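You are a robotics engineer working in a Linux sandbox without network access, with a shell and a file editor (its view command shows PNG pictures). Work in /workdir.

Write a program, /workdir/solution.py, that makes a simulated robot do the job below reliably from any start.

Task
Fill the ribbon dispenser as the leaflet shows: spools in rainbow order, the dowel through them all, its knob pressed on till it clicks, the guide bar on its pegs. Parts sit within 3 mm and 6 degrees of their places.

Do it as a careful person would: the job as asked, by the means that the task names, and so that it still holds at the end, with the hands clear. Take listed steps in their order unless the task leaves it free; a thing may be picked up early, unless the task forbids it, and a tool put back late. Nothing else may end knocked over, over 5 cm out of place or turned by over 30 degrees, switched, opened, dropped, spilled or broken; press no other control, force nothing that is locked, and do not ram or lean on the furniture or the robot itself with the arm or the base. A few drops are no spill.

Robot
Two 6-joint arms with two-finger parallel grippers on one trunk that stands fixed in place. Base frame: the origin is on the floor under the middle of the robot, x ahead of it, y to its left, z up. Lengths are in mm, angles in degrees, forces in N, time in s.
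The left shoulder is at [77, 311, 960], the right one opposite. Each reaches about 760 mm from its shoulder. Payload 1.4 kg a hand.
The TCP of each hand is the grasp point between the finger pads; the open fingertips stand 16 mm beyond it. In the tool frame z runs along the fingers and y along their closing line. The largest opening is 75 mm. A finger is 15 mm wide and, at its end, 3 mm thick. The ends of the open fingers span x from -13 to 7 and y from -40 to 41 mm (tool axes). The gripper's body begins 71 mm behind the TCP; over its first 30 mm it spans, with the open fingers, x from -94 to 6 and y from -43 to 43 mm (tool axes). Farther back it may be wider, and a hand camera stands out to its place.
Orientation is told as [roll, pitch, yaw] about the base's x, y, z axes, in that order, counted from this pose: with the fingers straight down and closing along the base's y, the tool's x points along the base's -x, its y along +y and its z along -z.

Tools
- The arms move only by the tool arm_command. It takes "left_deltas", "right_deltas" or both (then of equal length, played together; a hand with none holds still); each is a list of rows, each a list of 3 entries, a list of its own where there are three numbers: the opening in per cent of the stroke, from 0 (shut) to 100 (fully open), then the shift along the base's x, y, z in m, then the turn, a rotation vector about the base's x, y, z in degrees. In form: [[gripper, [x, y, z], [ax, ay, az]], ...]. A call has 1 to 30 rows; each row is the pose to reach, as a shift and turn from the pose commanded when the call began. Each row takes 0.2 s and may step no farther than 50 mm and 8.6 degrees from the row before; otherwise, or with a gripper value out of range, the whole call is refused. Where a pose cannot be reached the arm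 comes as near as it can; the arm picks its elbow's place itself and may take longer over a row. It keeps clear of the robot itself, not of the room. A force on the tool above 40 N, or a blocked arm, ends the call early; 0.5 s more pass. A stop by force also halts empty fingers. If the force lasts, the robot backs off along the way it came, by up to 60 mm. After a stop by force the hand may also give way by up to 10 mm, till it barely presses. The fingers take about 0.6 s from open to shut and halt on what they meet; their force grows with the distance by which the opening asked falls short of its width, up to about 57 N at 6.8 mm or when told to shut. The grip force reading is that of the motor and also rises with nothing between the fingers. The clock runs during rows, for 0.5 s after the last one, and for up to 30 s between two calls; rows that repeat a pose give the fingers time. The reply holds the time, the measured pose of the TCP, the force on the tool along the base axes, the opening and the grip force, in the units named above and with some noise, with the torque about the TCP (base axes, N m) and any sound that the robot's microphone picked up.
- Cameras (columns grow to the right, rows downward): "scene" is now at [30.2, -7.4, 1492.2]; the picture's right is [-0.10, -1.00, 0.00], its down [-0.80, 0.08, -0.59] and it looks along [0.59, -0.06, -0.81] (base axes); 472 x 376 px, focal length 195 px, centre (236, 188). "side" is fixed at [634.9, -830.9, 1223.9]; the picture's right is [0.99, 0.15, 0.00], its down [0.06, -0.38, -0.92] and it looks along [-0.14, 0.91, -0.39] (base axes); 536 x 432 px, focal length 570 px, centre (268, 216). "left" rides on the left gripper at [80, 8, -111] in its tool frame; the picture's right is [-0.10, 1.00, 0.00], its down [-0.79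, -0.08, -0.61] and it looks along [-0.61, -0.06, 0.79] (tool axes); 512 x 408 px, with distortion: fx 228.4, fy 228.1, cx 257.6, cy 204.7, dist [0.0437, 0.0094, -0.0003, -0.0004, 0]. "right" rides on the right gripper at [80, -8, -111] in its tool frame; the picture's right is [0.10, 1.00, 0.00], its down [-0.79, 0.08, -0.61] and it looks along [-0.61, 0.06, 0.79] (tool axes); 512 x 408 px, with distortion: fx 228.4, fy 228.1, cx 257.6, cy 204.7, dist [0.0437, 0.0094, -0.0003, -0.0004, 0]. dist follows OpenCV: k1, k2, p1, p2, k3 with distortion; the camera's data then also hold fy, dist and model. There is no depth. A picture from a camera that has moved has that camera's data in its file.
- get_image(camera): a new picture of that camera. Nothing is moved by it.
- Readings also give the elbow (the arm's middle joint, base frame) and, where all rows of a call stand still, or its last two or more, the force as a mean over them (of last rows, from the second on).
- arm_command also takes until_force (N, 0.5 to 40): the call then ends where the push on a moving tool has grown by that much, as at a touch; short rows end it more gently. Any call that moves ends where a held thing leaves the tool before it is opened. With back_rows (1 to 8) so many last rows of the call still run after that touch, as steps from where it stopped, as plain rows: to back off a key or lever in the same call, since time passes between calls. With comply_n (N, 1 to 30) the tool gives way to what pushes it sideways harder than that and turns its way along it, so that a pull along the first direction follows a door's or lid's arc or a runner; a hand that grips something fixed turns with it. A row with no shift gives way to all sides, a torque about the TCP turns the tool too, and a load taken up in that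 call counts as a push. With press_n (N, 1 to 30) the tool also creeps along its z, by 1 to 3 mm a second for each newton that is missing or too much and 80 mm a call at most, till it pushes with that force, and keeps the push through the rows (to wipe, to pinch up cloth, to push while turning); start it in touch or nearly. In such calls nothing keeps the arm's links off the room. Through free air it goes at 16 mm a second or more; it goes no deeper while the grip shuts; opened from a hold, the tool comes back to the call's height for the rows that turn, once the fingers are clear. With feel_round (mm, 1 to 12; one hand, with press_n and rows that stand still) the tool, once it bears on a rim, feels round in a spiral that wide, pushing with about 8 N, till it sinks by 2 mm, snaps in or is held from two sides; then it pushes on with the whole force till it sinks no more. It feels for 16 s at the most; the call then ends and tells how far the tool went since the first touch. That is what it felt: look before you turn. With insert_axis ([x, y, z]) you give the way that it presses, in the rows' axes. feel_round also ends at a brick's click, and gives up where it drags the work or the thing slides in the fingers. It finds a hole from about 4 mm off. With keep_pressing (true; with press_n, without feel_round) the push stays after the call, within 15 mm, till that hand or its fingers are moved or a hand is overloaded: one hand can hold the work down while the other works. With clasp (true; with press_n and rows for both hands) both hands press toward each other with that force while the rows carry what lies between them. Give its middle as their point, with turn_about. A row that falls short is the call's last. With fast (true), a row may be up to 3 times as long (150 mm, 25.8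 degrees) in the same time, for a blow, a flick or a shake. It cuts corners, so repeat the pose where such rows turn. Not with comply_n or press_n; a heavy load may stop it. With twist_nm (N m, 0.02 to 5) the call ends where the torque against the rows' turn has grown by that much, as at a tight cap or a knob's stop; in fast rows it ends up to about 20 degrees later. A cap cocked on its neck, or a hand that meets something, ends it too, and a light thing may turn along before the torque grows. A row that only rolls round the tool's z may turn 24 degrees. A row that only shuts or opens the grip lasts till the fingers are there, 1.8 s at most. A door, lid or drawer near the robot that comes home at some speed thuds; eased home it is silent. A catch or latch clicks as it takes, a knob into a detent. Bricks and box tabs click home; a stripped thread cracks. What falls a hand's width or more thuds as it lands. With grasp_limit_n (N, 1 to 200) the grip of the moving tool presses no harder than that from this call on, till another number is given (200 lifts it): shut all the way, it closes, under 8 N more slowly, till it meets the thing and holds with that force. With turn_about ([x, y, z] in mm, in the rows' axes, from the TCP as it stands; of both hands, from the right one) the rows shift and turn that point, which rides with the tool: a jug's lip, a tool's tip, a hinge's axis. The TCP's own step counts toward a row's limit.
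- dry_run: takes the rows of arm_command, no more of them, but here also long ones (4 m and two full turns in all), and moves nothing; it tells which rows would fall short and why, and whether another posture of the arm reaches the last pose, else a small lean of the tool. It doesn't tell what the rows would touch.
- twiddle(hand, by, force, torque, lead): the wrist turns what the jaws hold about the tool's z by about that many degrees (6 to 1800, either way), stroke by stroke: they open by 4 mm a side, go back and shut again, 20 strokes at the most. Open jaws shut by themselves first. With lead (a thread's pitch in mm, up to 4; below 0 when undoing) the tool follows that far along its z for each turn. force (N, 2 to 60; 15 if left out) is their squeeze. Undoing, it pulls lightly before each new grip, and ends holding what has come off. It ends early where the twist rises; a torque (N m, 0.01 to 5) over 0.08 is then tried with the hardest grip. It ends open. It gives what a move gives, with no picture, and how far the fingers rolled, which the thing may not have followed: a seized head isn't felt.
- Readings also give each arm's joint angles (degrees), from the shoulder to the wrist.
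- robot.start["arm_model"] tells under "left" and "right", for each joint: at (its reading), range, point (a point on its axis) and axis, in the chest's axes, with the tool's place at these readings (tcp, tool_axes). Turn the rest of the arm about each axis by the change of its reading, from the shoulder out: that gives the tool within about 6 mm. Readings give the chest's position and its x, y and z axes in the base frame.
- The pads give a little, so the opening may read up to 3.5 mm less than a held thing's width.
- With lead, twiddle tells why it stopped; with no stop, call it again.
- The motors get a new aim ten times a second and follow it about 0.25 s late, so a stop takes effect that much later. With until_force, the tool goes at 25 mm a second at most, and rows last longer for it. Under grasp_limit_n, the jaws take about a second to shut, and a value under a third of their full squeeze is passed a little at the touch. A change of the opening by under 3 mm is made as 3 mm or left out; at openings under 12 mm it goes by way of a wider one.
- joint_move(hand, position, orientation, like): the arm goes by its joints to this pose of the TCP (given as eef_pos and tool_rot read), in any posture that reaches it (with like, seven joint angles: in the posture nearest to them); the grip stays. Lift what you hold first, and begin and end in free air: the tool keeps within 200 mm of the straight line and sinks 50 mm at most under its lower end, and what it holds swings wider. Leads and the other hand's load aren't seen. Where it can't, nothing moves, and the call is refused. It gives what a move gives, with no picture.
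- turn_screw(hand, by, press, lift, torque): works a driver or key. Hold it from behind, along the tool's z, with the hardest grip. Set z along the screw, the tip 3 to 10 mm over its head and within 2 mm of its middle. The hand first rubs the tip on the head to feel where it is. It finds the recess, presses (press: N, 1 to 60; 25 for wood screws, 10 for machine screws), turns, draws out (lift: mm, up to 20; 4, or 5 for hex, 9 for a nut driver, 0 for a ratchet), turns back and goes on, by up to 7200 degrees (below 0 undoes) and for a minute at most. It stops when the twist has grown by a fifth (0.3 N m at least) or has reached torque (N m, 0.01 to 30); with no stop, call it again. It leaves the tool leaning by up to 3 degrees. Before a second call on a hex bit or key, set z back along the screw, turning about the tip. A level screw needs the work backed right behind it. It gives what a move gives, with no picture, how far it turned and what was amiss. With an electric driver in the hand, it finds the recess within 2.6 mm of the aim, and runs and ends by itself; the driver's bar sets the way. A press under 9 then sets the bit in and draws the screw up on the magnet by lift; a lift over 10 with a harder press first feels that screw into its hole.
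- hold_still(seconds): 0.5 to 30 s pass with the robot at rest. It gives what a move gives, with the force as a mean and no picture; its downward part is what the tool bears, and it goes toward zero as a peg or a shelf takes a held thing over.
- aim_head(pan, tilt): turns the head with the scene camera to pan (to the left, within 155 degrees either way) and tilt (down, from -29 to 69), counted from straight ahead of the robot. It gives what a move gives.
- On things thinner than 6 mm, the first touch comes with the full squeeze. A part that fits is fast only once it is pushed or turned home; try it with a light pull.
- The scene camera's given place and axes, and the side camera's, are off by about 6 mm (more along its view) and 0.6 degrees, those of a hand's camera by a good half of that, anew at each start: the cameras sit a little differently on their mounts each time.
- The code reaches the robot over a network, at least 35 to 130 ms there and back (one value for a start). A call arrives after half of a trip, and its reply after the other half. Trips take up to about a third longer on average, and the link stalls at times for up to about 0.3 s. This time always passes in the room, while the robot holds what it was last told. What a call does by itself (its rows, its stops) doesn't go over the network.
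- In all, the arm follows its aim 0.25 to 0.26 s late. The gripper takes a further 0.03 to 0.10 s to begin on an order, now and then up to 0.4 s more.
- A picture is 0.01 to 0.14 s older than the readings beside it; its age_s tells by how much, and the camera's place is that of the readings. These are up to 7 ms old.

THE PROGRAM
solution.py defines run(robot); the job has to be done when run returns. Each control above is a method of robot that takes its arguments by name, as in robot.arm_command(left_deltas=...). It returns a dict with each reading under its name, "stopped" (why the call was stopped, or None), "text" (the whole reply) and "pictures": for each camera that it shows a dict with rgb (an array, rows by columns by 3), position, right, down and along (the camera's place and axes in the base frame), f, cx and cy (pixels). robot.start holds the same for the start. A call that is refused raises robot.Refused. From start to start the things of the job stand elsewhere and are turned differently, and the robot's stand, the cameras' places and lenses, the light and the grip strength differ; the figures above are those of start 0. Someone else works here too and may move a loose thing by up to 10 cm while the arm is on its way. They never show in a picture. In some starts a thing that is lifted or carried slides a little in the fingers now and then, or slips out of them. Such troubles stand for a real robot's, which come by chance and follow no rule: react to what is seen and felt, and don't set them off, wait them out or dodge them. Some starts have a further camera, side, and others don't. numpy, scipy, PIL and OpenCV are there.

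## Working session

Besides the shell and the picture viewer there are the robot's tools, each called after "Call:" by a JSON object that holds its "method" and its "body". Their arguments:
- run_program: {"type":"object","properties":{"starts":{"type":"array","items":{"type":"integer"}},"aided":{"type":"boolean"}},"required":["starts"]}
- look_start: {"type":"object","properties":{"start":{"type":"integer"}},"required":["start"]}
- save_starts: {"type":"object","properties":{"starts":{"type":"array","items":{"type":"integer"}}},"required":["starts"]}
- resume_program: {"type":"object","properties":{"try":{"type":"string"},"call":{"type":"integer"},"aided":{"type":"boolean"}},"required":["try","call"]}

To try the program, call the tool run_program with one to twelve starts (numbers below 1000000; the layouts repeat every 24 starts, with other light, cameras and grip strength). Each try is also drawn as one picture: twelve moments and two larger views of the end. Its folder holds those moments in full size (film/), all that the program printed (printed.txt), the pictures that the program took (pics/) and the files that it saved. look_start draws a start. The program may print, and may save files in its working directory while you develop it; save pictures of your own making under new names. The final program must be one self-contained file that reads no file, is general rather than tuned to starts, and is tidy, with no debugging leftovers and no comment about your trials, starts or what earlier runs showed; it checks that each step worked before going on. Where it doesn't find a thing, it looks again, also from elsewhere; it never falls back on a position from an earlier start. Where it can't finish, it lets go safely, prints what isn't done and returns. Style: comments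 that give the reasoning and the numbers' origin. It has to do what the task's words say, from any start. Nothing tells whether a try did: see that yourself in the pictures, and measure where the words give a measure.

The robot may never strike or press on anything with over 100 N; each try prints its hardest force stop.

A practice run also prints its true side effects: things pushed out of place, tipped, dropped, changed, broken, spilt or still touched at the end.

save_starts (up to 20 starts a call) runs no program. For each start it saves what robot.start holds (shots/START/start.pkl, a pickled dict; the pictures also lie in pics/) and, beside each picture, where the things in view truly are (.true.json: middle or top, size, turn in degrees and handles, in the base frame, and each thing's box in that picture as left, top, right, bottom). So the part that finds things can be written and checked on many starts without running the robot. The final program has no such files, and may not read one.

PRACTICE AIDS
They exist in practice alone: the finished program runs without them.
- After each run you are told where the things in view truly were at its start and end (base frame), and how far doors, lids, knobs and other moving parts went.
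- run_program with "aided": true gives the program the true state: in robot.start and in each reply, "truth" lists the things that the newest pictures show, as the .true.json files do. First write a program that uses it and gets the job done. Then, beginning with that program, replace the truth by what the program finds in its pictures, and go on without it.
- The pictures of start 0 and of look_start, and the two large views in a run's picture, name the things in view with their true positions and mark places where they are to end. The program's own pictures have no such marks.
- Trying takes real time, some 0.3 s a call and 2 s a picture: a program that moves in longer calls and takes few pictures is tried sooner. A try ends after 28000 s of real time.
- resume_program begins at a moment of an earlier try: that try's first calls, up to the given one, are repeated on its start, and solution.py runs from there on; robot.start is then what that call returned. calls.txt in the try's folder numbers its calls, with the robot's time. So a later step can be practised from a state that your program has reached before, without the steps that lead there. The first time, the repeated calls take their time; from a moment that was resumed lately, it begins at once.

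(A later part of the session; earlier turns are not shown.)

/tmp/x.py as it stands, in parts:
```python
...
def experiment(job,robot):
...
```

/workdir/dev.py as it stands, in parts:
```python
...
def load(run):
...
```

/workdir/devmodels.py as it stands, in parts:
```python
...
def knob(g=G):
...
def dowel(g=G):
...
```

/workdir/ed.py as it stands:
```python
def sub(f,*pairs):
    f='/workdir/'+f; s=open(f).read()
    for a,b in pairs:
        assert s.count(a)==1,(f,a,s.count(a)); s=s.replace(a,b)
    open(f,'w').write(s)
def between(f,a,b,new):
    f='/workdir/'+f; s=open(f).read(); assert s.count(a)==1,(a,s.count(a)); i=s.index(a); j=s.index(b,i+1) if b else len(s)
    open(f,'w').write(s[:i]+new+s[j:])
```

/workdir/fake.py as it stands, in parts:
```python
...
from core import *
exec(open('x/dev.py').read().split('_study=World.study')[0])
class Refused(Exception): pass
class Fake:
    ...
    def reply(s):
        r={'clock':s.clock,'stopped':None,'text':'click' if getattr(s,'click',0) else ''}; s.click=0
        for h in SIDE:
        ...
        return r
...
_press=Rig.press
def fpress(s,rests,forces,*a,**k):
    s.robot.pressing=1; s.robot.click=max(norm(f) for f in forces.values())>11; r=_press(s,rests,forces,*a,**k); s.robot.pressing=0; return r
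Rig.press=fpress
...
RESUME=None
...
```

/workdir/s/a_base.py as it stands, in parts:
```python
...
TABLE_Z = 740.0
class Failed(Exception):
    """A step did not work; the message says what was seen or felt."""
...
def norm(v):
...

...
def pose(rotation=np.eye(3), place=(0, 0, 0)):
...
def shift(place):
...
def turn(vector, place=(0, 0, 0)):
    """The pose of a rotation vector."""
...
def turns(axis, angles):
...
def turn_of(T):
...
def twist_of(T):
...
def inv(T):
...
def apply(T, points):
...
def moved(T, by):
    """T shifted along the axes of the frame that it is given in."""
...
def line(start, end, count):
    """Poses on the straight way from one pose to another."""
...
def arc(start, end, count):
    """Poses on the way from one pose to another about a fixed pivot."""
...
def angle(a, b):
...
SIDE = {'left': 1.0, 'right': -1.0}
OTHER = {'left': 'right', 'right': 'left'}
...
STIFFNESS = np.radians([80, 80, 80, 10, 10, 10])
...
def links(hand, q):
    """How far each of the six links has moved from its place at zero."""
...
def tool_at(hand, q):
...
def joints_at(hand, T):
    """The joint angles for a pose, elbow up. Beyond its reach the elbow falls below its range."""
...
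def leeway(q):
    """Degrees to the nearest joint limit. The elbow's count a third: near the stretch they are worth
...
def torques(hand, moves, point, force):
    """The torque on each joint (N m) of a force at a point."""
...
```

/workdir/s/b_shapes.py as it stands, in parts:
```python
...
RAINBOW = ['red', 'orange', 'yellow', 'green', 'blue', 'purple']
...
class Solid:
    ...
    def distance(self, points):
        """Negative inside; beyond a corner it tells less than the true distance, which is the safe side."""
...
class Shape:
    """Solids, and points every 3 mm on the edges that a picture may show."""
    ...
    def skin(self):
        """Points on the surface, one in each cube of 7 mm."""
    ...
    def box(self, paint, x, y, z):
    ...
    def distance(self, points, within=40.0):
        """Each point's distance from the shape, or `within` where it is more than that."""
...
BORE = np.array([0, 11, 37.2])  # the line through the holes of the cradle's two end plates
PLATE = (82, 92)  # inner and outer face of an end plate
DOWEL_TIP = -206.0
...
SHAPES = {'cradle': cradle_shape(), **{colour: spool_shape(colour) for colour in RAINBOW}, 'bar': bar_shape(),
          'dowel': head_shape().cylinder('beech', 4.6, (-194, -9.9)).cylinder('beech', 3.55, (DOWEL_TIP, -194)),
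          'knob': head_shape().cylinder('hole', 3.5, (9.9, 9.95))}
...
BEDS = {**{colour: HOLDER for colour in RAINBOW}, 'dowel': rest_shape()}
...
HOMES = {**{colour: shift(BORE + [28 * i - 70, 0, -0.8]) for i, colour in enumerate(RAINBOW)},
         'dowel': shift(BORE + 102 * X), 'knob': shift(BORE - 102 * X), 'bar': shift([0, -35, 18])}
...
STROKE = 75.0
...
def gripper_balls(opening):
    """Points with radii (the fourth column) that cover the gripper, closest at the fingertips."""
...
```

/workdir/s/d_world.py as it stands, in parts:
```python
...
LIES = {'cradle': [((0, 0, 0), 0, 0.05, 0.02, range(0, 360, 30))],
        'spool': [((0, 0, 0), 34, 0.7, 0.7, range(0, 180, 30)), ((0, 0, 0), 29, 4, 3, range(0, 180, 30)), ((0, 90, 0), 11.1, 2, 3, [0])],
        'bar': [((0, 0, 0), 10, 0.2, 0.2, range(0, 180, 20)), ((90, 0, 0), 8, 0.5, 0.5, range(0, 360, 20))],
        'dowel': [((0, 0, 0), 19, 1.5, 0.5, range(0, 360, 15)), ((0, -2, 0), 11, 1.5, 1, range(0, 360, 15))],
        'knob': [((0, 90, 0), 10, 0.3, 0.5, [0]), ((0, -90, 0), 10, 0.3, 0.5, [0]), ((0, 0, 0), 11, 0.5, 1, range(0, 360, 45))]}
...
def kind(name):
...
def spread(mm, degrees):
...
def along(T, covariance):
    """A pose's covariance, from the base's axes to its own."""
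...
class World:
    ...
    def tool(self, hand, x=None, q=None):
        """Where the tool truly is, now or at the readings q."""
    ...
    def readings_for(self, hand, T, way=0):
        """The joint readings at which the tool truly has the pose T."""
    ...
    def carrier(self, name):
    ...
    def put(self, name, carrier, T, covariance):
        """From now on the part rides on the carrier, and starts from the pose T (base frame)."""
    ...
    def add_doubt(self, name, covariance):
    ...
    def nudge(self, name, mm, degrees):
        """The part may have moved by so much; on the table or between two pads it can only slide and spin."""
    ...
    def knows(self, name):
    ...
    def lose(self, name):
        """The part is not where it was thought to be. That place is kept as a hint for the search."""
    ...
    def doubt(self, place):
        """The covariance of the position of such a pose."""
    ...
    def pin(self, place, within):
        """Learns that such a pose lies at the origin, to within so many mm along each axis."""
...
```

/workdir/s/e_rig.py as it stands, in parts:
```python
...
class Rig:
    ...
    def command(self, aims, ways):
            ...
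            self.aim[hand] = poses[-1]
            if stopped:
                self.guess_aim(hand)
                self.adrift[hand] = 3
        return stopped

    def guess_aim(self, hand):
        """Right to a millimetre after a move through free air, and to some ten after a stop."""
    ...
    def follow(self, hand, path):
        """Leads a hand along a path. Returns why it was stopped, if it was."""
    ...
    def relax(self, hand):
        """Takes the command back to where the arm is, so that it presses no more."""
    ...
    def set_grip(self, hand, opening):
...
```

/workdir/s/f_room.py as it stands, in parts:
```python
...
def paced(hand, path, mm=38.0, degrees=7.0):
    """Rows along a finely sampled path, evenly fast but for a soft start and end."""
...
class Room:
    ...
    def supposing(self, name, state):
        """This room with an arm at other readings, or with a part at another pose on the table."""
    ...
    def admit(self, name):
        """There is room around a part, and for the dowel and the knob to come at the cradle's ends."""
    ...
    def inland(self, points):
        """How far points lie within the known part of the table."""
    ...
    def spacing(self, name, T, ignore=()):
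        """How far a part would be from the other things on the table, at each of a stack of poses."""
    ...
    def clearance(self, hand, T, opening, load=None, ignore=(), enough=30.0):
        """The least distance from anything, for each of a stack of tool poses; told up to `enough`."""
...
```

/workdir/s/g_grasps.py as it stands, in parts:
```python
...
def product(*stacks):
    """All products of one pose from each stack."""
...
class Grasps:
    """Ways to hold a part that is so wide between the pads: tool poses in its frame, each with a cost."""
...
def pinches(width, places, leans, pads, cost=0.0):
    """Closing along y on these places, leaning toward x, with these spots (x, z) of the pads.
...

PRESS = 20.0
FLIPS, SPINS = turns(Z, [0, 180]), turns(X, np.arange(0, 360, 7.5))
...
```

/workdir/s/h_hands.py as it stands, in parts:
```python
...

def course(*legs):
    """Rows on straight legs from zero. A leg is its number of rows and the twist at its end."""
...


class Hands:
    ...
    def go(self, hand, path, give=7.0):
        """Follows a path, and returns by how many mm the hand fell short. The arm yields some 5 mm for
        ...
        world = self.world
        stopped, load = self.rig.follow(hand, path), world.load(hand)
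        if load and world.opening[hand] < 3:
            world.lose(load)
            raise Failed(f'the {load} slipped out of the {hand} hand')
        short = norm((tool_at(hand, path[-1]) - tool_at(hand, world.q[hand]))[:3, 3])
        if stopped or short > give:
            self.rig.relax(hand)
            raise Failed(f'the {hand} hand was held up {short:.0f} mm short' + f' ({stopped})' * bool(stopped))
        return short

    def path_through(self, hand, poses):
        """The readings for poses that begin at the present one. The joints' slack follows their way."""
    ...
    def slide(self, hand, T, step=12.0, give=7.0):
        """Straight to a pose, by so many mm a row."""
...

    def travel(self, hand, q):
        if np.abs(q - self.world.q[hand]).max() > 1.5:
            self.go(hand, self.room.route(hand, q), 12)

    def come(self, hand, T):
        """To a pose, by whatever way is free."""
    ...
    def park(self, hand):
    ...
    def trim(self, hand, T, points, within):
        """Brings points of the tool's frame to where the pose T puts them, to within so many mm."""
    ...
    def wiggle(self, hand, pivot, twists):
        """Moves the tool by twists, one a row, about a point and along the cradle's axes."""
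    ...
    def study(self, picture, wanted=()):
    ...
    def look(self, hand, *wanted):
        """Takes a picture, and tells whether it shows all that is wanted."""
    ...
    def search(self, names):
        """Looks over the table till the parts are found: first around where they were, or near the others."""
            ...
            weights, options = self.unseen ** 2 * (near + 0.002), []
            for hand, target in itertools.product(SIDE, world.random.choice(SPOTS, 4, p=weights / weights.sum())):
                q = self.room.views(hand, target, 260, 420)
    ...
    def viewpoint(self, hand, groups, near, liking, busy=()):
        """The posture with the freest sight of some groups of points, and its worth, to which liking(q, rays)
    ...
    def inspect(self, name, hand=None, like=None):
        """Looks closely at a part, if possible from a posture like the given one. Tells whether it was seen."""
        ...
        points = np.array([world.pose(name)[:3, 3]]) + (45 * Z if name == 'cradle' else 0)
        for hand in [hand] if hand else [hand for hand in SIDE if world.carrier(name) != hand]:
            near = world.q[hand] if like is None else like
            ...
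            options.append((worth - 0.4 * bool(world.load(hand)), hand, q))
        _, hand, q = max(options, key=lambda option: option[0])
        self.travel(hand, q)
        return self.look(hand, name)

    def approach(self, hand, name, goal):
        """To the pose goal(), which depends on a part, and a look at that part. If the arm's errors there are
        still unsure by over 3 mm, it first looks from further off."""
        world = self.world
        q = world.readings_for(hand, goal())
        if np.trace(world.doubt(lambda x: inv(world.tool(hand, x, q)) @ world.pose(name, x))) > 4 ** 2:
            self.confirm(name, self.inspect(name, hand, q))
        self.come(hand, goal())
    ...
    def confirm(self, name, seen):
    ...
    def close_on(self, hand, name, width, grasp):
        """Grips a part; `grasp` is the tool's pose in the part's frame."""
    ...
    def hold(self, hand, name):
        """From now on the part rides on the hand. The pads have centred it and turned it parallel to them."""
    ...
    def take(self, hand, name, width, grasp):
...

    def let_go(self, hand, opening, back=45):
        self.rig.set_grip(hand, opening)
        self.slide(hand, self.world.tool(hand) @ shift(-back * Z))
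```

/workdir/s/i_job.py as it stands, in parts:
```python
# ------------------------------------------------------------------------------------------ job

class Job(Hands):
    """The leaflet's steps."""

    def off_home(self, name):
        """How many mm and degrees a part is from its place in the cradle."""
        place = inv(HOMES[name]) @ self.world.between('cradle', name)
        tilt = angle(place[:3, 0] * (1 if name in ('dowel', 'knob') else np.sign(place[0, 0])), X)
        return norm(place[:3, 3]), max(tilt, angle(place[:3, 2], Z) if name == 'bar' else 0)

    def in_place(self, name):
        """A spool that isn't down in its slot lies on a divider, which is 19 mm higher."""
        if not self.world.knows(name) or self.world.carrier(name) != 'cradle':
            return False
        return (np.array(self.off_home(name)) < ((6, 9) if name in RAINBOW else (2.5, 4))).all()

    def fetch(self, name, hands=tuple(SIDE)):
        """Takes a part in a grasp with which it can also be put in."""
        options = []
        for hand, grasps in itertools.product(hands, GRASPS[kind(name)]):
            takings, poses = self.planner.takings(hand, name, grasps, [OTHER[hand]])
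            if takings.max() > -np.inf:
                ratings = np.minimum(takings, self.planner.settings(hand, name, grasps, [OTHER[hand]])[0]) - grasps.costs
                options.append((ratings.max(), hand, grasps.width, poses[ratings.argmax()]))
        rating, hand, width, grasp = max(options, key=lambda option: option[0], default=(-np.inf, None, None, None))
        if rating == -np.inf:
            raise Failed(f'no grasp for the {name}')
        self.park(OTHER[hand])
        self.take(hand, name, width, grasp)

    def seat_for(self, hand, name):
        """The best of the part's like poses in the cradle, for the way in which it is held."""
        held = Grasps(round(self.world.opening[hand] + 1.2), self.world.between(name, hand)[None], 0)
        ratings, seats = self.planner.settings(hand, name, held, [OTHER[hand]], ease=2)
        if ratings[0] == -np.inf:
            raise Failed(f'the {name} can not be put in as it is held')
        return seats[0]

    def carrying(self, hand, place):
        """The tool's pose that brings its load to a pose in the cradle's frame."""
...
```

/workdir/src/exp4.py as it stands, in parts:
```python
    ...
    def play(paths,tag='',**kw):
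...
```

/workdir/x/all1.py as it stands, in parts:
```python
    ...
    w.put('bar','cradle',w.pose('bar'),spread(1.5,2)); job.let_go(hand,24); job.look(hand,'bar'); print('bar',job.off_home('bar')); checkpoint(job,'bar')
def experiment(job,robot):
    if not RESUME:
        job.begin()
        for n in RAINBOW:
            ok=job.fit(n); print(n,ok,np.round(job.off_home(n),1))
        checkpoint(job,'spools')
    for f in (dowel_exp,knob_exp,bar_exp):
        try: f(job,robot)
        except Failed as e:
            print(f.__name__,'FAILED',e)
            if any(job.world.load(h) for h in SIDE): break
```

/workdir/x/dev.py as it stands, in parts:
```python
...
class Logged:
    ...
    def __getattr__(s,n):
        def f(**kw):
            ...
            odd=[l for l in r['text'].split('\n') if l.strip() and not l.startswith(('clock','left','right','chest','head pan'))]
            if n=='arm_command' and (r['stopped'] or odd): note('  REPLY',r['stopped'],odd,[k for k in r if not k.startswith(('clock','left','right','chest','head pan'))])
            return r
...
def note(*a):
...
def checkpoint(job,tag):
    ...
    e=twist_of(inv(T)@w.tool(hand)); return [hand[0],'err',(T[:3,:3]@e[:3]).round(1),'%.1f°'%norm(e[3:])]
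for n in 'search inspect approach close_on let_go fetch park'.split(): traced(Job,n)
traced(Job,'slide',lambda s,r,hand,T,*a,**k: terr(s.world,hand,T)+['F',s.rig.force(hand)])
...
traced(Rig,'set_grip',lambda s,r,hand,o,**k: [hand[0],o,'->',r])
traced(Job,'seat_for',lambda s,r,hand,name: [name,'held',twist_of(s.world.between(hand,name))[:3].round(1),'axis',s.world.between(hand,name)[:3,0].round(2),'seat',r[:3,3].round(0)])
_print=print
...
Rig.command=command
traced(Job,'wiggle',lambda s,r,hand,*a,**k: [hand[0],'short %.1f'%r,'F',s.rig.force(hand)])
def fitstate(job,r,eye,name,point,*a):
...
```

```bash
cd /workdir && export OMP_NUM_THREADS=1 && cat > /tmp/e.py <<'E'
from ed import *
between('s/g_grasps.py',"PRESS = 20.0",None,'''PRESS = 20.0  # N; the knob clicks at about 16
FLIPS, SPINS = turns(Z, [0, 180]), turns(X, np.arange(0, 360, 7.5))
# The turns that leave a part's look and fit unchanged, in its own frame.
SYMMETRY = {'spool': product(SPINS, FLIPS), 'dowel': SPINS, 'knob': SPINS, 'bar': FLIPS}
# A spool is taken across its diameter and near the fingertips, where they are narrower than it is.
# The dowel is taken by its head or its shaft, the knob best from behind.
GRASPS = {'spool': [pinches(54, [(0, 0, 0)], range(0, 61, 10), [(-2, 7), (-5, 7), (-2, 10), (-5, 10)])],
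          'dowel': [pinches(22, [(2, 0, 0)], range(-60, 61, 10), [(-3, 7), (-3, 10)]),
                    pinches(9, [(x, 0, 0) for x in (-62, -85, -110)], range(-45, 46, 15), [(-3, 8), (-3, 11)], 0.2)],
          'knob': [pinches(22, [(-3, 0, 0)], range(-90, -29, 5), [(-3, 8)]),
                   pinches(22, [(0, 0, 0)], range(-15, 76, 15), [(-3, 8)], 0.5)],
          'bar': [pinches(16, [(x, 0, 3) for x in (0, 20, 40)], range(-50, 51, 5), [(-3, 9)])]}
LIFTS = [(shift(up * Z), []) for up in (15, 45)]
DETOUR = 3.0  # the cost of a grasp after which the part has to be put down and taken anew
BERTH = Shape().box('white', (-150, 150), (-55, 55), (0, 70))  # the cradle with fingers at both ends of the dowel


class Planner:
    """Rates ways to take and to set down a part. A rating of 1 is at ease, and 0 only just possible."""

    def __init__(self, room):
        self.room, self.world = room, room.world

    def rate(self, hand, T, stages, ignore, ease=0, push=0 * Z):
        """T holds the candidates. A stage is a motion in the base frame, a way back along the fingers,
        the opening, and what may be touched. At T the hand may have to push with some force."""
        shape, T = T.shape[:-2], T.reshape(-1, 4, 4)
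        q = joints_at(hand, T)
        effort = torques(hand, links(hand, q), T[:, :3, 3], push) / STIFFNESS
        left = np.flatnonzero((T[:, 2, 2] < 0.3) & (leeway(q) > -8))
        rating = np.zeros(len(T))
        if len(left):
            rating[left] = np.minimum(1, (leeway(self.world.readings_for(hand, T[left]) + effort[left]) - 2 + ease) / 10)
            left = left[rating[left] > 0]
        for motion, back, opening, touched in stages:
            if not len(left):
                break
            poses = motion @ T[left] @ shift(-back * Z)
            rating[left] = np.minimum(rating[left], (leeway(self.world.readings_for(hand, poses)) - 2 + ease) / 10)
            poses, left = poses[rating[left] > 0], left[rating[left] > 0]
            if len(left):
                gap = self.room.clearance(hand, poses, min(opening, STROKE), None, (*touched, *ignore), 6.0)
                rating[left] = np.minimum(rating[left], (gap - 0.8 + ease) / 5)
                left = left[rating[left] > 0]
        # Of about equally easy poses, the one nearest to upright is best, or the one that a push bends least.
        cost = 0.03 * norm(effort) if push.any() else 0.3 * (1 + T[:, 2, 2])
        return np.where(rating > 0, np.sqrt(np.abs(rating)) - cost, -np.inf).reshape(shape)

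    def takings(self, hand, name, grasps, ignore, then=LIFTS, push=0 * Z):
        """For each grasp its best rating, and the tool's pose in the part's frame for that.
        `then` holds the motions that follow, each with what else may be touched."""
        turned, width = SYMMETRY[kind(name)] @ grasps.poses[:, None], grasps.width
        stages = [(np.eye(4), back, width + 6, []) for back in (0, 20, 50)]
        stages += [(motion, 0, width, [name, *touched]) for motion, touched in [(np.eye(4), []), *then]]
        ratings = self.rate(hand, self.world.pose(name) @ turned, stages, ignore, 0, push)
        return ratings.max(1), turned[np.arange(len(turned)), ratings.argmax(1)]

    @staticmethod
    def leaving(name, width, coming):
        """The stages of bringing a part by way of some offsets, and of letting it go."""
        return ([(np.eye(4), back, width + 5, [name]) for back in (0, 20, 45)] +
                [(shift(by), 0, width, [name]) for by in (0 * Z, *coming)])

    def settings(self, hand, name, grasps, ignore, ease=0):
        """For each grasp its best rating, and for that the part's pose in the cradle's frame when it is let go."""
        cradle, seats, costs = self.world.pose('cradle'), HOMES[name] @ SYMMETRY[kind(name)], 0
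        if name in RAINBOW:  # where the lower finger would meet the cradle, a spool may be let go a little early
            seats, costs = product(shift(np.outer([1, 5, 9], Z)), seats), np.repeat([0, 0.15, 0.3], len(seats))
        T = cradle @ seats @ grasps.poses[:, None]
        coming = [(-45, 0, 0), (-20, 0, 0)] if name == 'knob' else [(0, 0, 20), (0, 0, 60)]
        if name == 'dowel':
            short = self.shortfall(grasps)
            T, costs = moved(T, (short[:, None] * cradle[:3, 0])[:, None]), 0.5 * (short > 0)[:, None]
            coming = [(225 - short.min(), 0, up) for up in (40, 0)]
        stages = self.leaving(name, grasps.width, coming @ cradle[:3, :3].T)
        ratings = self.rate(hand, T, stages, ignore, ease, PRESS * cradle[:3, 0] * (name == 'knob')) - costs
        return ratings.max(1), seats[ratings.argmax(1)]

    @staticmethod
    def shortfall(grasps):
        """How far from home the dowel is when the fingers that hold it come within 4 mm of the end plate."""
        balls = gripper_balls(grasps.width)
        points = apply(grasps.poses, balls[:, :3])
        ahead = np.where(norm(points[..., 1:]) - balls[:, 3] < 34, balls[:, 3] - points[..., 0], -np.inf)
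        return np.maximum(0, ahead.max(1) - 10 + 4)

    def present_grasp(self, hand):
        """The pads give, so the opening reads 1.2 mm less than the width of what they hold."""
        return Grasps(round(self.world.opening[hand] + 1.2), self.world.between(self.world.load(hand), hand)[None], 0)

    def best_grasp(self, name, putters):
        """The rating, hand, width and tool pose for taking a part that one of the putters is to put in."""
        options = []
        for hand, grasps in itertools.product(SIDE, GRASPS[kind(name)]):
            takings, poses = self.takings(hand, name, grasps, [OTHER[hand]])
            ratings = takings - DETOUR
            if hand in putters and takings.max() > -np.inf:
                ratings = np.maximum(ratings, np.minimum(takings, self.settings(hand, name, grasps, [OTHER[hand]])[0]))
            ratings = ratings - grasps.costs
            options.append((ratings.max(), hand, grasps.width, poses[ratings.argmax()]))
        return max(options, key=lambda option: option[0])

    def spots(self, name, berths):
        """Places where a part can lie for a while, with their costs: the empty beds, and the table between
        the parts. They keep off the cradle, also at the poses `berths` that it is going to take."""
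        room, random, corners = self.room, self.world.random, SHAPES[name].corners
        places = [T[None] for bed, T in self.world.beds.items() if kind(bed) == kind(name)]
        costs = [np.zeros(len(places))]
        for lie, (rotation, *_) in list(enumerate(LIES[kind(name)]))[name in BEDS:]:
            rest = turn(rotation, (TABLE_Z - apply(turn(rotation), corners)[:, 2].min()) * Z)
            where = np.c_[random.uniform(room.ground.min(0), room.ground.max(0), (1500, 2)), np.zeros(1500)]
            T = turn(random.uniform(0, 360, (1500, 1)) * Z, where) @ rest
            T = T[room.inland(apply(T, corners)).min(1) > 0][:300]
            gaps = [BERTH.distance(apply(inv(berth) @ T, SHAPES[name].skin[::2])).min(1) for berth in berths]
            places.append(T)
            costs.append(0.1 + 0.2 * lie + np.maximum(30 - np.min([room.spacing(name, T), *gaps], 0), 0) ** 2 / 900)
        places, costs = np.vstack(places), np.concatenate(costs)
        usable = (costs < 1.2) & (self.room.spacing(name, places, [bed + ' bed' for bed in BEDS]) > 8)
        return places[usable], costs[usable]

    def resting_place(self, hand, putters, berths):
        """Where a hand can put its load down so that it can best be taken again."""
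        name, grasp = self.world.load(hand), self.present_grasp(hand)
        places, costs = self.spots(name, [self.world.pose('cradle'), *berths])
        places = places[:, None] @ SYMMETRY[kind(name)]
        ratings = self.rate(hand, places @ grasp.poses[0], self.leaving(name, grasp.width, [40 * Z]), [OTHER[hand]], 1)
        places, ratings = places[np.arange(len(places)), ratings.argmax(1)], np.minimum(ratings.max(1), 0.8)
        best, value = None, -np.inf
        for i in np.argsort(costs - ratings + self.world.random.uniform(0, 0.2, len(costs)))[:25]:
            if ratings[i] - costs[i] > value + 0.3:
                again = Planner(self.room.supposing(name, places[i])).best_grasp(name, putters)[0]
                best, value = max((best, value), (places[i], min(ratings[i], max(again, -2 * DETOUR)) - costs[i]), key=lambda pair: pair[1])
        if best is None:
            raise Failed(f'no place to put the {name} down')
        return best

    def pressing(self):
        """The hand that is to press the knob on, and the cradle's pose at which the other can hold against it.

        Where an arm can't reach, or would bend too far, the cradle is swung about a point on the dowel's line.
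        That pulls the dowel's head only sideways, so the dowel stays in."""
        cradle = self.world.pose('cradle')
        swings = [(0, cradle)]
        for pivot, degrees in itertools.product((-400, -200, -100, 0, 200, 400), range(-55, 56, 10)):
            T = cradle @ turn(degrees * Z, [pivot, BORE[1], 0]) @ shift([-pivot, -BORE[1], 0])
            way = arc(cradle, T, 8)
            if self.room.inland(T[:3, 3]) > 5 and self.room.spacing('cradle', way, ['bar']).min() > 10:
                swings.append((0.06 + 0.0006 * (norm((T - cradle)[:3, 3]) + abs(degrees)) + 0.04 * self.bar_in_way(way), T))
        best = -np.inf, None, None
        for cost, T in sorted(swings, key=lambda swing: swing[0]):
            if best[0] >= 0.23 - cost:  # a rating of 0.23 is ample: the joints then give by 130 mm at most
                break
            planner, ignore = Planner(self.room.supposing('cradle', T)), ['bar'] * (cost > 0)
            for hand in SIDE:
                rating = planner.takings(OTHER[hand], 'dowel', GRASPS['dowel'][0], [hand, *ignore], [], -PRESS * T[:3, 0])[0].max()
                if rating - cost > best[0]:
                    rating = min(rating, 0.23, planner.settings(hand, 'knob', GRASPS['knob'][0], [OTHER[hand], *ignore])[0].max())
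                    best = max(best, (rating - cost, hand, T), key=lambda option: option[0])
        if not best[1]:
            raise Failed('the hands can not reach both ends of the dowel')
        return best[1:]

    def bar_in_way(self, way):
        """Whether the cradle would come within 12 mm of the loose bar on a way."""
        world = self.world
        return world.knows('bar') and SHAPES['cradle'].distance(apply(inv(way) @ world.pose('bar'), SHAPES['bar'].skin)).min() < 12
''')
sub('s/h_hands.py',
("""def course(""","""# The way out of the cradle for each kind of part, and how far along it the part is free.
EXITS = {'spool': (Z, 58), 'dowel': (X, 202), 'knob': (-X, 15), 'bar': (Z, 13)}


def course("""),
("""        stopped, load = self.rig.follow(hand, path), world.load(hand)
        if load and world.opening[hand] < 3:
            world.lose(load)
            raise Failed(f'the {load} slipped out of the {hand} hand')
""","""        give += 12 * (self.rig.adrift[hand] == 3)
        stopped = self.rig.follow(hand, path)
        for holder in SIDE:
            if (load := world.load(holder)) and world.opening[holder] < 3:
                world.lose(load)
                raise Failed(f'the {load} slipped out of the {holder} hand')
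"""),
("""        if stopped or short > give:
            self.rig.relax(hand)
            raise Failed(f'the {hand} hand was held up {short:.0f} mm short' + f' ({stopped})' * bool(stopped))
""","""        if stopped:
            raise Failed(f'the {hand} hand was stopped ({stopped})')
        if short > give:
            self.rig.relax(hand)
            raise Failed(f'the {hand} hand was held up {short:.0f} mm short')
"""),
("""    def travel(self, hand, q):
        if np.abs(q - self.world.q[hand]).max() > 1.5:
""","""    def engagement(self, hand):
        \"\"\"How deep the hand's load is in the cradle, on the dowel or on the pegs; 0 if it is free.\"\"\"
        name = self.world.load(hand)
        if not name:
            return 0
        (axis, free), off = EXITS[kind(name)], (self.world.between('cradle', name) - HOMES[name])[:3, 3]
        return max(free - off @ axis, 0) if norm(np.cross(off, axis)) < 20 else 0

    def free_hands(self):
        return [hand for hand in SIDE if not self.engagement(hand)]

    def withdraw(self, hand):
        \"\"\"Takes the load back the way it came.\"\"\"
        world, depth = self.world, self.engagement(hand)
        if depth:
            axis = world.pose('cradle')[:3, :3] @ EXITS[kind(world.load(hand))][0]
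            self.slide(hand, moved(world.tool(hand), (depth + 10) * axis), 6, 15)

    def travel(self, hand, q):
        if np.abs(q - self.world.q[hand]).max() > 1.5:
            self.withdraw(hand)
"""),
("for hand, target in itertools.product(SIDE, world.random","for hand, target in itertools.product(self.free_hands(), world.random"),
("[hand for hand in SIDE if world.carrier(name) != hand]:","self.free_hands():"),
("""        _, hand, q = max(options, key=lambda option: option[0])
        self.travel(hand, q)
        return self.look(hand, name)
""","""        _, hand, q = max(options, key=lambda option: option[0])
        self.travel(hand, q)
        return self.look(hand, name)

    def locate(self, name):
        \"\"\"Makes sure of a part that was missed: by a closer look, or else by a search.\"\"\"
        world = self.world
        if world.misses[name] == 1 and world.carrier(name) not in SIDE and not self.inspect(name):
            world.lose(name)
        self.search([name])
"""),
("""    def let_go(self, hand, opening, back=45):
        self.rig.set_grip(hand, opening)
        self.slide(hand, self.world.tool(hand) @ shift(-back * Z))
""","""    def let_go(self, hand, opening):
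        self.rig.set_grip(hand, opening)
        self.slide(hand, self.world.tool(hand) @ shift(-45 * Z))

    def fetch(self, name, putters):
        \"\"\"Takes a part, if possible so that one of the putters can put it in. Returns the hand.\"\"\"
        self.locate(name)
        rating, hand, width, grasp = self.planner.best_grasp(name, putters)
        if rating == -np.inf:
            self.world.misses[name] = 1
            raise Failed(f'no grasp for the {name}')
        self.park(OTHER[hand])
        self.take(hand, name, width, grasp)
        return hand

    def set_down(self, hand, putters=tuple(SIDE), berths=()):
        \"\"\"Puts the load down for a while.\"\"\"
        world, name = self.world, self.world.load(hand)
        self.withdraw(hand)
        self.look(hand, name)
        place = self.planner.resting_place(hand, putters, berths)

        def goal(up):
            return moved(place, up * Z) @ world.between(name, hand)

        if OTHER[hand] in self.free_hands():
            self.park(OTHER[hand])
        self.come(hand, goal(45))
        self.look(hand, name)
        self.slide(hand, goal(12))
        self.slide(hand, goal(-1), 4, 12)
        world.put(name, 'table', moved(world.pose(name), (place - world.pose(name))[2, 3] * Z), along(place, spread([3, 3, 0.5], [1, 1, 4])))
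        self.let_go(hand, world.opening[hand] + 8)
        self.confirm(name, self.look(hand, name))

    def empty_hands(self, but=None):
        for hand in SIDE:
            if self.world.load(hand) not in (None, but):
                self.set_down(hand)
"""),
)
open('s/i_job.py','w').write('''# ------------------------------------------------------------------------------------------ job

STEPS = [*RAINBOW, 'dowel', 'knob', 'bar']
# How far the dowel is from home when its tip meets the near end plate, and when the shoulder behind
# the tip meets the near and the far one. The knob meets the tip 12 mm from home, the bar its pegs 9.7.
TIP_MEETS, SHOULDER_MEETS = 196, (184, 10)


class Job(Hands):
    """The leaflet's steps."""

    def __init__(self, robot):
        super().__init__(robot)
        self.clicked = False

    def off_home(self, name):
        """How many mm and degrees a part is from its place in the cradle."""
        place = inv(HOMES[name]) @ self.world.between('cradle', name)
        tilt = angle(place[:3, 0] * (1 if name in ('dowel', 'knob') else np.sign(place[0, 0])), X)
        return norm(place[:3, 3]), max(tilt, angle(place[:3, 2], Z) if name == 'bar' else 0)

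    def in_place(self, name):
        """A spool that isn't down in its slot lies on a divider, which is 19 mm higher."""
        world = self.world
        if name == 'knob':
            return self.clicked
        if name not in world.parts or world.misses[name] or world.carrier(name) in SIDE:
            return False
        return (np.array(self.off_home(name)) < ((6, 9) if name in RAINBOW else (2.5, 4))).all()

    def seating(self, hand):
        """The rating and the best of the load's like poses in the cradle, for the way in which it is held."""
        ratings, seats = self.planner.settings(hand, self.world.load(hand), self.planner.present_grasp(hand), [OTHER[hand]], 2)
        return ratings[0], seats[0]

    def seat_for(self, hand):
        rating, seat = self.seating(hand)
        if rating == -np.inf:
            raise Failed(f'the {self.world.load(hand)} can not be put in as it is held')
        return seat

    def pick(self, name, putters=tuple(SIDE)):
        """Gets a part into a hand that can put it in, by way of the table if need be. Returns the hand."""
        self.empty_hands(name)
        for _ in range(3):
            hand = self.world.carrier(name)
            if hand not in SIDE:
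                hand = self.fetch(name, putters)
            if hand in putters and self.seating(hand)[0] > -np.inf:
                return hand
            self.set_down(hand, putters)
        raise Failed(f'no grasp serves to put the {name} in')

    def carrying(self, hand, place):
        """The tool's pose that brings its load to a pose in the cradle's frame."""
        return self.world.pose('cradle') @ place @ self.world.between(self.world.load(hand), hand)

    def doubt_in_cradle(self, name, point):
        """The covariance of a part's point along the cradle's axes."""
        world, axes = self.world, self.world.between('cradle', name)[:3, :3]
        return axes @ world.doubt(lambda x: inv(world.pose('cradle', x)) @ world.pose(name, x) @ shift(point)) @ axes.T

    def watch(self, eye, name, point, on_part, on_cradle, busy):
        """The idle hand looks at a fit, across the direction in which a point of the part is least sure.
        It stays where it is if that will do, and goes elsewhere if the picture tells nothing."""
        world = self.world
        spreads, axes = np.linalg.eigh(self.doubt_in_cradle(name, point))
        axis, weight = world.pose('cradle')[:3, :3] @ axes[:, -1], np.clip(2 * np.sqrt(spreads[-1]) - 0.8, 0, 1.5)
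        groups = [apply(world.pose(name), on_part), apply(world.pose('cradle'), on_cradle)]
        for staying in (0.45, -0.5, -1):
            def liking(q, rays):
                way = norm(q - world.q[eye])
                return staying * (way < 1 + 20 * (staying < 0)) - way / 800 - weight * (rays @ axis) ** 2

            self.travel(eye, self.viewpoint(eye, groups, 190, liking, busy)[0])
            if 'cradle' in self.study(self.rig.picture(eye), ('cradle', name)):
                return
        self.confirm('cradle', False)

    # The spools.

    def lay_spool(self, name):
        world, hand = self.world, self.pick(name)
        seat = self.seat_for(hand)
        # On the way down it keeps to the middle between the end plate and its neighbours.
        slot = seat[0, 3]
        walls = [-PLATE[0] - 11.1, PLATE[0] + 11.1] + [HOMES[spool][0, 3] for spool in RAINBOW if self.in_place(spool)]
        aside = sum(min([34] + [side * (wall - slot) for wall in walls if side * (wall - slot) > 0]) * side for side in (-1, 1)) / 2

        def goal(x=aside, z=BORE[2] + 64):
            return self.carrying(hand, moved(seat, [x, 0, z - seat[2, 3]]))

        self.approach(hand, 'cradle', goal)
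        seat = self.seat_for(hand)
        self.slide(hand, goal(aside, BORE[2] + 25))
        self.look(hand, 'cradle', name)
        if abs(aside) > 1:
            self.slide(hand, goal(0, BORE[2] + 24))
        self.slide(hand, goal(0, seat[2, 3]), 8)
        world.put(name, 'cradle', moved(world.pose(name), (HOMES[name] - world.between('cradle', name))[2, 3] * Z), spread(2, 4))
        world.nudge('cradle', 1, 0.5)
        self.let_go(hand, world.opening[hand] + 7)
        self.confirm(name, self.look(hand, name))

    # The dowel.

    def dowel_out(self):
        """How far the dowel still has to go."""
        return self.world.between('cradle', 'dowel')[0, 3] - HOMES['dowel'][0, 3]

    def pin_dowel(self):
        """The holes that the dowel has entered leave it only so much play."""
        world, out = self.world, self.dowel_out()
        for x, entered in zip((87, -87), SHOULDER_MEETS):
            def in_hole(state):
                return shift(-BORE) @ inv(world.pose('cradle', state)) @ world.pose('dowel', state) @ shift((x - 102 - out) * X)

            if out < entered + 9:
                world.pin(in_hole, [1000] + [0.5 if out < entered - 2 else 1.2] * 2)

    def watch_dowel(self, hand, seat, to):
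        """Looks at the dowel from where the idle hand won't be in the way till it is `to` from home.
        Returns how far out it is."""
        world, out = self.world, self.dowel_out()
        outside = np.outer([1, 0.8, 0.4], -np.clip(out + 5, 14, 204) * X) + 5 * seat[2, :3]
        busy = [world.readings_for(hand, self.carrying(hand, moved(seat, at * X))) for at in (out, to)]
        self.watch(OTHER[hand], 'dowel', DOWEL_TIP * X * (out > TIP_MEETS - 3), outside, [[87, 11, 68], [30, 11, 65], [-20, 11, 65]], busy)
        self.pin_dowel()
        return self.dowel_out()

    def start_dowel(self, hand):
        """Puts the tip, which is 3.5 mm slimmer than the hole, into the near end plate."""
        world, seat, tip = self.world, self.seat_for(hand), DOWEL_TIP * X

        def goal(out, up=0):
            return self.carrying(hand, moved(seat, [out, 0, up]))

        self.look(hand, 'dowel')
        self.come(hand, goal(230, 30))
        self.look(hand, 'dowel')
        self.watch_dowel(hand, seat, 200)
        for _ in range(4):
            self.slide(hand, goal(TIP_MEETS + 10))
            for _ in range(3):
                self.look(hand, 'dowel')
                self.watch_dowel(hand, seat, 170)
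                if np.trace(self.doubt_in_cradle('dowel', tip)[1:, 1:]) < 0.9 ** 2:
                    break
            self.slide(hand, goal(TIP_MEETS + 5), 4)
            self.trim(hand, goal(TIP_MEETS + 5), apply(world.between(hand, 'dowel'), [tip]), 1.5)
            self.slide(hand, goal(TIP_MEETS - 7), 3, 15)
            world.add_doubt('cradle', spread([3, 1.5, 0], [0, 0, 1.5]))
            if self.watch_dowel(hand, seat, 130) < TIP_MEETS - 3:
                return
        raise Failed('the tip did not find the hole')

    def work_in(self, hand, catch, centring):
        """Works the dowel's square shoulder past the edge that it meets at `catch`. The cradle slides at under 1 N,
        so a plain push would only shove it. A sway that dies away leaves the cradle in line with the dowel;
        then a slow nod under a light push finds the height."""
        before = catch + 2.5 - self.dowel_out()
        legs = [(2, [before, 0, 0, 0, 0, 0])]
        legs += [(2, [before, 0, 0, 0, 0, (-1) ** i * sway]) for i, sway in enumerate(np.arange(2.4, 0.7, -0.2))] * centring
        legs += [(2, [before, 0, 0, 0, 0, 0]), (4, [before - 5, 0, 0, 0, -1.2, 0]), (12, [before - 7, 0, 0, 0, 1.2, 0]),
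                 (12, [before - 8.5, 0, 0, 0, -1.2, 0]), (3, [before - 9.5, 0, 0, 0, 0, 0])]
        self.wiggle(hand, self.world.tool(hand)[:3, 3], course(*legs))

    def push_dowel(self, hand, end):
        """Pushes it in by stages till it is `end` from home. After each stage a look tells whether the
        dowel went in or took the cradle along."""
        world, (near, far) = self.world, SHOULDER_MEETS
        seat = HOMES['dowel'] @ turn(twist_of(world.between('cradle', 'dowel'))[3] * X)
        for to, catch in ((near - 6, near), (125, None), (75, None), (26, None), (far + 5, None), (far - 6, far), (0, None)):
            to = max(to, end)
            for tried in range(6):
                before = self.dowel_out()
                if before < to + (4.5 if to else 1.5):
                    break
                if catch or tried:
                    self.work_in(hand, catch or before, bool(catch))
                else:
                    self.slide(hand, self.carrying(hand, moved(seat, (to or -1) * X)), min(2 + (before - to) / 8, 8), 15)
                world.add_doubt('cradle', spread([2 + (before - to) / 5, 1.5, 0], [0, 0, 1.5]))
                self.watch_dowel(hand, seat, max(to - 60, 0))
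            else:
                raise Failed(f'the dowel is stuck {self.dowel_out():.0f} mm short')

    def leave_dowel(self, hand):
        """Let go, it sinks by its play in the holes."""
        world, out = self.world, self.dowel_out()
        world.put('dowel', 'cradle', world.pose('cradle') @ moved(HOMES['dowel'], [out, 0, -0.7]), spread([1.5, 0.3, 0.3], 0.15 if out < 9 else 1))
        self.let_go(hand, world.opening[hand] + 10)
        self.look(hand, 'dowel')

    def take_head(self, hands, then, push=0):
        """Grips the head of the dowel that lies in the cradle, fit for some motions or a push. Returns the hand."""
        world, grasps, options = self.world, GRASPS['dowel'][0], []
        for hand in hands:
            ratings, poses = self.planner.takings(hand, 'dowel', grasps, [OTHER[hand]] * (not push), then, -push * world.pose('cradle')[:3, 0])
            ratings = ratings - grasps.costs
            options.append((ratings.max(), hand, poses[ratings.argmax()]))
        rating, hand, grasp = max(options, key=lambda option: option[0])
        if rating == -np.inf:
            raise Failed("no grasp for the dowel's head")
        if not push:
            self.park(OTHER[hand])
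        self.close_on(hand, 'dowel', grasps.width, grasp)
        self.hold(hand, 'dowel')
        world.nudge('cradle', 1.5, 1.5)
        self.look(hand, 'cradle')
        self.pin_dowel()
        return hand

    def thread_dowel(self, name):
        """Goes on from wherever the dowel is. Where the fingers that brought it would meet the end plate,
        it is left sticking out, and the next round takes it by its head."""
        world, hand = self.world, self.world.carrier(name)
        if hand == 'cradle':
            self.empty_hands()
            self.locate(name)
            hand = self.take_head(SIDE, [(shift(-self.dowel_out() * world.pose('cradle')[:3, 0]), [])])
        elif hand not in SIDE or not self.engagement(hand) or self.dowel_out() > TIP_MEETS - 3:
            hand = self.pick(name)
            self.start_dowel(hand)
        short = self.planner.shortfall(self.planner.present_grasp(hand))[0]
        self.push_dowel(hand, max(short, 26) if short > 3 else 0)
        self.leave_dowel(hand)

    def swing(self, target):
        """Slides the cradle over the table to a pose, by the dowel's head."""
        world = self.world
        self.empty_hands()
        way = arc(world.pose('cradle'), target, 8)
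        if self.planner.bar_in_way(way):
            self.set_down(self.fetch('bar', SIDE), SIDE, way)
        hand = self.take_head(SIDE, [(T @ inv(way[0]), ['cradle']) for T in way[[3, 7]]])
        held = world.between('cradle', hand)
        try:
            # The joints trail by 7 mm under the drag; the hand then goes back to where the cradle has got to.
            self.go(hand, paced(hand, self.path_through(hand, arc(world.pose('cradle'), target, 20) @ held), 8, 2.5), 30)
            self.rig.relax(hand)
        finally:
            T = world.tool(hand) @ inv(held)
            world.put('cradle', 'table', turn(turn_of(T) * Z, [*T[:2, 3], TABLE_Z]), spread([3, 3, 0.05], [0.02, 0.02, 3]))
            self.room.admit('cradle')
            self.look(hand, 'cradle')
            self.leave_dowel(hand)
        self.confirm('cradle', self.inspect('cradle'))

    # The knob.

    def knob_out(self):
        """How far the knob still has to go on the dowel."""
        return -204 - self.world.between('dowel', 'knob')[0, 3]

    def slip_knob_on(self, hand, goal):
        """Its hole is hardly wider than the tip. Under a light push it is drawn up and down across the tip,
        each time a little further aside, till it drops on."""
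        world = self.world
        for aside in (0, 0.8, -0.8, 1.8, -1.8):
            self.slide(hand, goal(14), 3, 15)
            self.trim(hand, goal(14), np.zeros((1, 3)), 1)
            legs = [(3, 0, -3.5), (3, 6, -3.5), (10, 8, 3.5), (10, 9, -3.5), (3, 9, 0)]
            self.wiggle(hand, world.tool(hand)[:3, 3], course(*[(rows, [x, aside, z, 0, 0, 0]) for rows, x, z in legs]))
            world.add_doubt('cradle', spread([3, 1.5, 0], [0, 0, 1.5]))
            for eye in SIDE:
                self.look(eye, 'cradle')
                self.pin_dowel()
            if self.knob_out() < 10:
                return
        raise Failed('the knob did not find the tip')

    def squeeze(self, hand):
        """Both hands push toward each other, ever harder till the click is heard. Under that load the arms
        bend beyond their readings, so nothing is learnt from pictures meanwhile."""
        world, rig = self.world, self.rig
        rests, axis = dict(world.q), world.pose('cradle')[:3, 0]

        def press(force):
            return rig.press(rests, {hand: force * axis, OTHER[hand]: -force * axis})

        rig.heard = ''
        for force in np.arange(3, 31, 2.5):
            stopped = press(force)
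            self.clicked = 'snap' in rig.heard or 'click' in rig.heard
            if stopped or self.clicked or self.knob_out() > 6:  # on the tip, it slides home to within 2 mm freely
                break
        rests = dict(world.q) if self.knob_out() > 6 else rests
        while force > 0 and not stopped:
            force = max(force - 4, 0)
            stopped = press(force)

    def press_knob(self, name):
        """One hand holds the dowel's head, which would else slide out, and the other presses."""
        world = self.world
        hand, place = self.planner.pressing()
        if not np.allclose(place, world.pose('cradle')):
            self.swing(place)
        if self.dowel_out() > 3.5:
            self.fit('dowel')
        other, seat = OTHER[hand], self.seat_for(self.pick(name, [hand]))

        def goal(out, up=0):
            return self.carrying(hand, moved(seat, [-out, 0, up - 0.7]))

        self.approach(hand, 'cradle', lambda: goal(40, 25))
        self.slide(hand, goal(26))
        self.look(hand, name)
        for _ in range(3):
            self.watch(other, name, 10 * X, [12 * X, 7 * X + 11 * seat[2, :3]], [[-102, 11, 41], [-87, 11, 68], [-30, 11, 65]], [])
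            if np.trace(self.doubt_in_cradle(name, 10 * X)) < 0.7 ** 2:
                break
        self.take_head([other], [], PRESS)
        try:
            self.look(hand, name)
            self.slide(hand, goal(16), 4)
            self.look(hand, name)
            self.slip_knob_on(hand, goal)
            self.squeeze(hand)
            if not self.clicked:
                self.withdraw(hand)
                raise Failed('no click was heard')
            world.put(name, 'cradle', world.pose('cradle') @ HOMES[name], spread(1.5, 2))
            self.let_go(hand, 32)
        finally:
            world.nudge('cradle', 2, 1)
            self.look(other, 'cradle')
            self.leave_dowel(other)
        self.look(hand, name)

    # The bar.

    def set_bar(self, name):
        world, hand = self.world, self.pick(name)
        seat, holes = self.seat_for(hand), np.array([[-70, 0, 0], [70, 0, 0]])

        def goal(up):
            return self.carrying(hand, moved(seat, up * Z))

        def height():
            self.watch(OTHER[hand], name, holes[0], [[x, 0, 10] for x in (-80, -50, 50, 80)], [[x, 11, 68] for x in (-87, 0, 87)],
                       [world.readings_for(hand, goal(0))])
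            return (world.between('cradle', name) - HOMES[name])[2, 3]

        self.approach(hand, 'cradle', lambda: goal(60))
        self.slide(hand, goal(16))
        for _ in range(3):
            self.look(hand, name)
            height()
            if np.trace(self.doubt_in_cradle(name, holes[0])) < 0.6 ** 2:
                break
        for tried in range(5):
            self.slide(hand, goal(13), 3)
            self.trim(hand, goal(13), apply(world.between(hand, name), holes), 0.8)
            self.slide(hand, goal(4), 2, 15)
            if tried:
                rows = np.arange(56)
                phase, radius = rows * 2 * np.pi / 14, np.minimum(rows / 8, 1) * np.linspace(5, 2, 56)
                self.wiggle(hand, world.pose(name)[:3, 3], np.c_[radius * np.cos(phase), radius * np.sin(phase), -np.minimum(rows, 4),
                                                                 0 * rows, 0 * rows, 0.6 * np.sin(2.7 * phase)])
            world.nudge('cradle', 1 + tried, 1)
            self.look(hand, name)
            if height() < 7:
                break
        else:
            raise Failed('the bar did not find its pegs')
        self.slide(hand, goal(-2), 2, 15)
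        world.put(name, 'cradle', world.pose(name), spread(1.5, 2))
        self.let_go(hand, 24)
        self.confirm(name, self.look(hand, name))

    # The whole.

    def persist(self, what, step, done):
        """Repeats a step till it has worked. Each round starts from what is known then."""
        for _ in range(8):
            if done():
                return
            try:
                self.locate('cradle')
                step()
            except Failed as why:
                print(f'{what}: {why}')
        if not done():
            raise Failed(f'{what}: given up')

    def fit(self, name):
        world, step = self.world, {'spool': self.lay_spool, 'dowel': self.thread_dowel, 'knob': self.press_knob, 'bar': self.set_bar}[kind(name)]
        self.persist(name, lambda: step(name), lambda: self.in_place(name))
        if name in RAINBOW:
            world.put(name, 'cradle', world.pose('cradle') @ HOMES[name], spread([0.6, 0.3, 0.3], 1.5))

    def near(self, place):
        """Whether the cradle is well within the 50 mm and 30 degrees that a thing may end from its place."""
        off = twist_of(inv(place) @ self.world.pose('cradle'))
        return norm(off[:3]) < 35 and norm(off[3:]) < 20

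    def begin(self):
        for picture in list(self.rig.pictures.values()):
            self.study(picture)
        self.persist('the parts', lambda: self.search(list(SHAPES)), lambda: all(map(self.world.knows, SHAPES)))
''')
open('x/all2.py','w').write('''def experiment(job,robot):
    w=job.world
    if not RESUME:
        job.begin()
        for n in RAINBOW: job.fit(n)
        job.stood=w.pose('cradle'); checkpoint(job,'spools')
    job.fit('dowel'); print('dowel',np.round(job.off_home('dowel'),1)); checkpoint(job,'dowel')
    job.fit('knob'); print('knob',np.round(job.off_home('knob'),1),twist_of(inv(job.stood)@w.pose('cradle')).round()); checkpoint(job,'knob')
    job.persist('back',lambda: job.swing(job.stood),lambda: job.near(job.stood))
    job.fit('bar'); print('bar',np.round(job.off_home('bar'),1),twist_of(inv(job.stood)@w.pose('cradle')).round())
    for h in SIDE: job.park(h)
''')
sub('x/dev.py',("lambda s,r,hand,name: [name,'held',twist_of(s.world.between(hand,name))[:3].round(1),'axis',s.world.between(hand,name)[:3,0].round(2)","lambda s,r,hand: [name:=s.world.load(hand),'held',twist_of(s.world.between(hand,name))[:3].round(1),'axis',s.world.between(hand,name)[:3,0].round(2)"),
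("let_go fetch park'","let_go fetch park set_down swing take_head squeeze withdraw'"),
("traced(Job,'wiggle'","traced(Rig,'press',lambda s,r,rests,forces: ['%s F %.1f read %.1f off %.0f'%(h[0],norm(f),norm(s.force(h)),norm((s.aim[h]-tool_at(h,s.world.q[h]))[:3,3])) for h,f in forces.items()]+['out %.1f'%(-204-s.world.between('dowel','knob')[0,3])])\ntraced(Job,'wiggle'"),
("if n=='arm_command' and (r['stopped'] or odd): note('  REPLY',r['stopped'],odd,[k for k in r if not k.startswith(('clock','left','right','chest','head pan'))])",
 "odd=[l for l in odd if not l.startswith('stops so far')]+[l for l in r['text'].split('\\n') if 'out of reach' in l]\n            if n=='arm_command' and odd: note('  REPLY',odd)"),
("park set_down swing take_head squeeze withdraw'","park set_down swing take_head squeeze'"))
sub('fake.py',("'text':'click' if getattr(s,'click',0) else ''}; s.click=0","'text':''}; r.update({'heard':'snap'} if getattr(s,'click',0) else {}); s.click=0"),
("    s.robot.pressing=1; s.robot.click=max(norm(f) for f in forces.values())>11; r=_press(s,rests,forces,*a,**k); s.robot.pressing=0; return r","    s.robot.pressing=1; s.robot.click=max(norm(f) for f in forces.values())>11; r=_press(s,rests,forces,*a,**k); s.robot.pressing=0; return r"))
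E
python3 - < /tmp/e.py && (python3 fake.py 0,2,4 x/all2.py > /tmp/f1.txt 2>&1 & python3 fake.py 18,8,6 x/all2.py > /tmp/f2.txt 2>&1; wait; cat /tmp/f1.txt /tmp/f2.txt)
```

```text
Still running in the background as job /tmp/bash_jobs.1000/26b1d19897aa (pid 4643).
```

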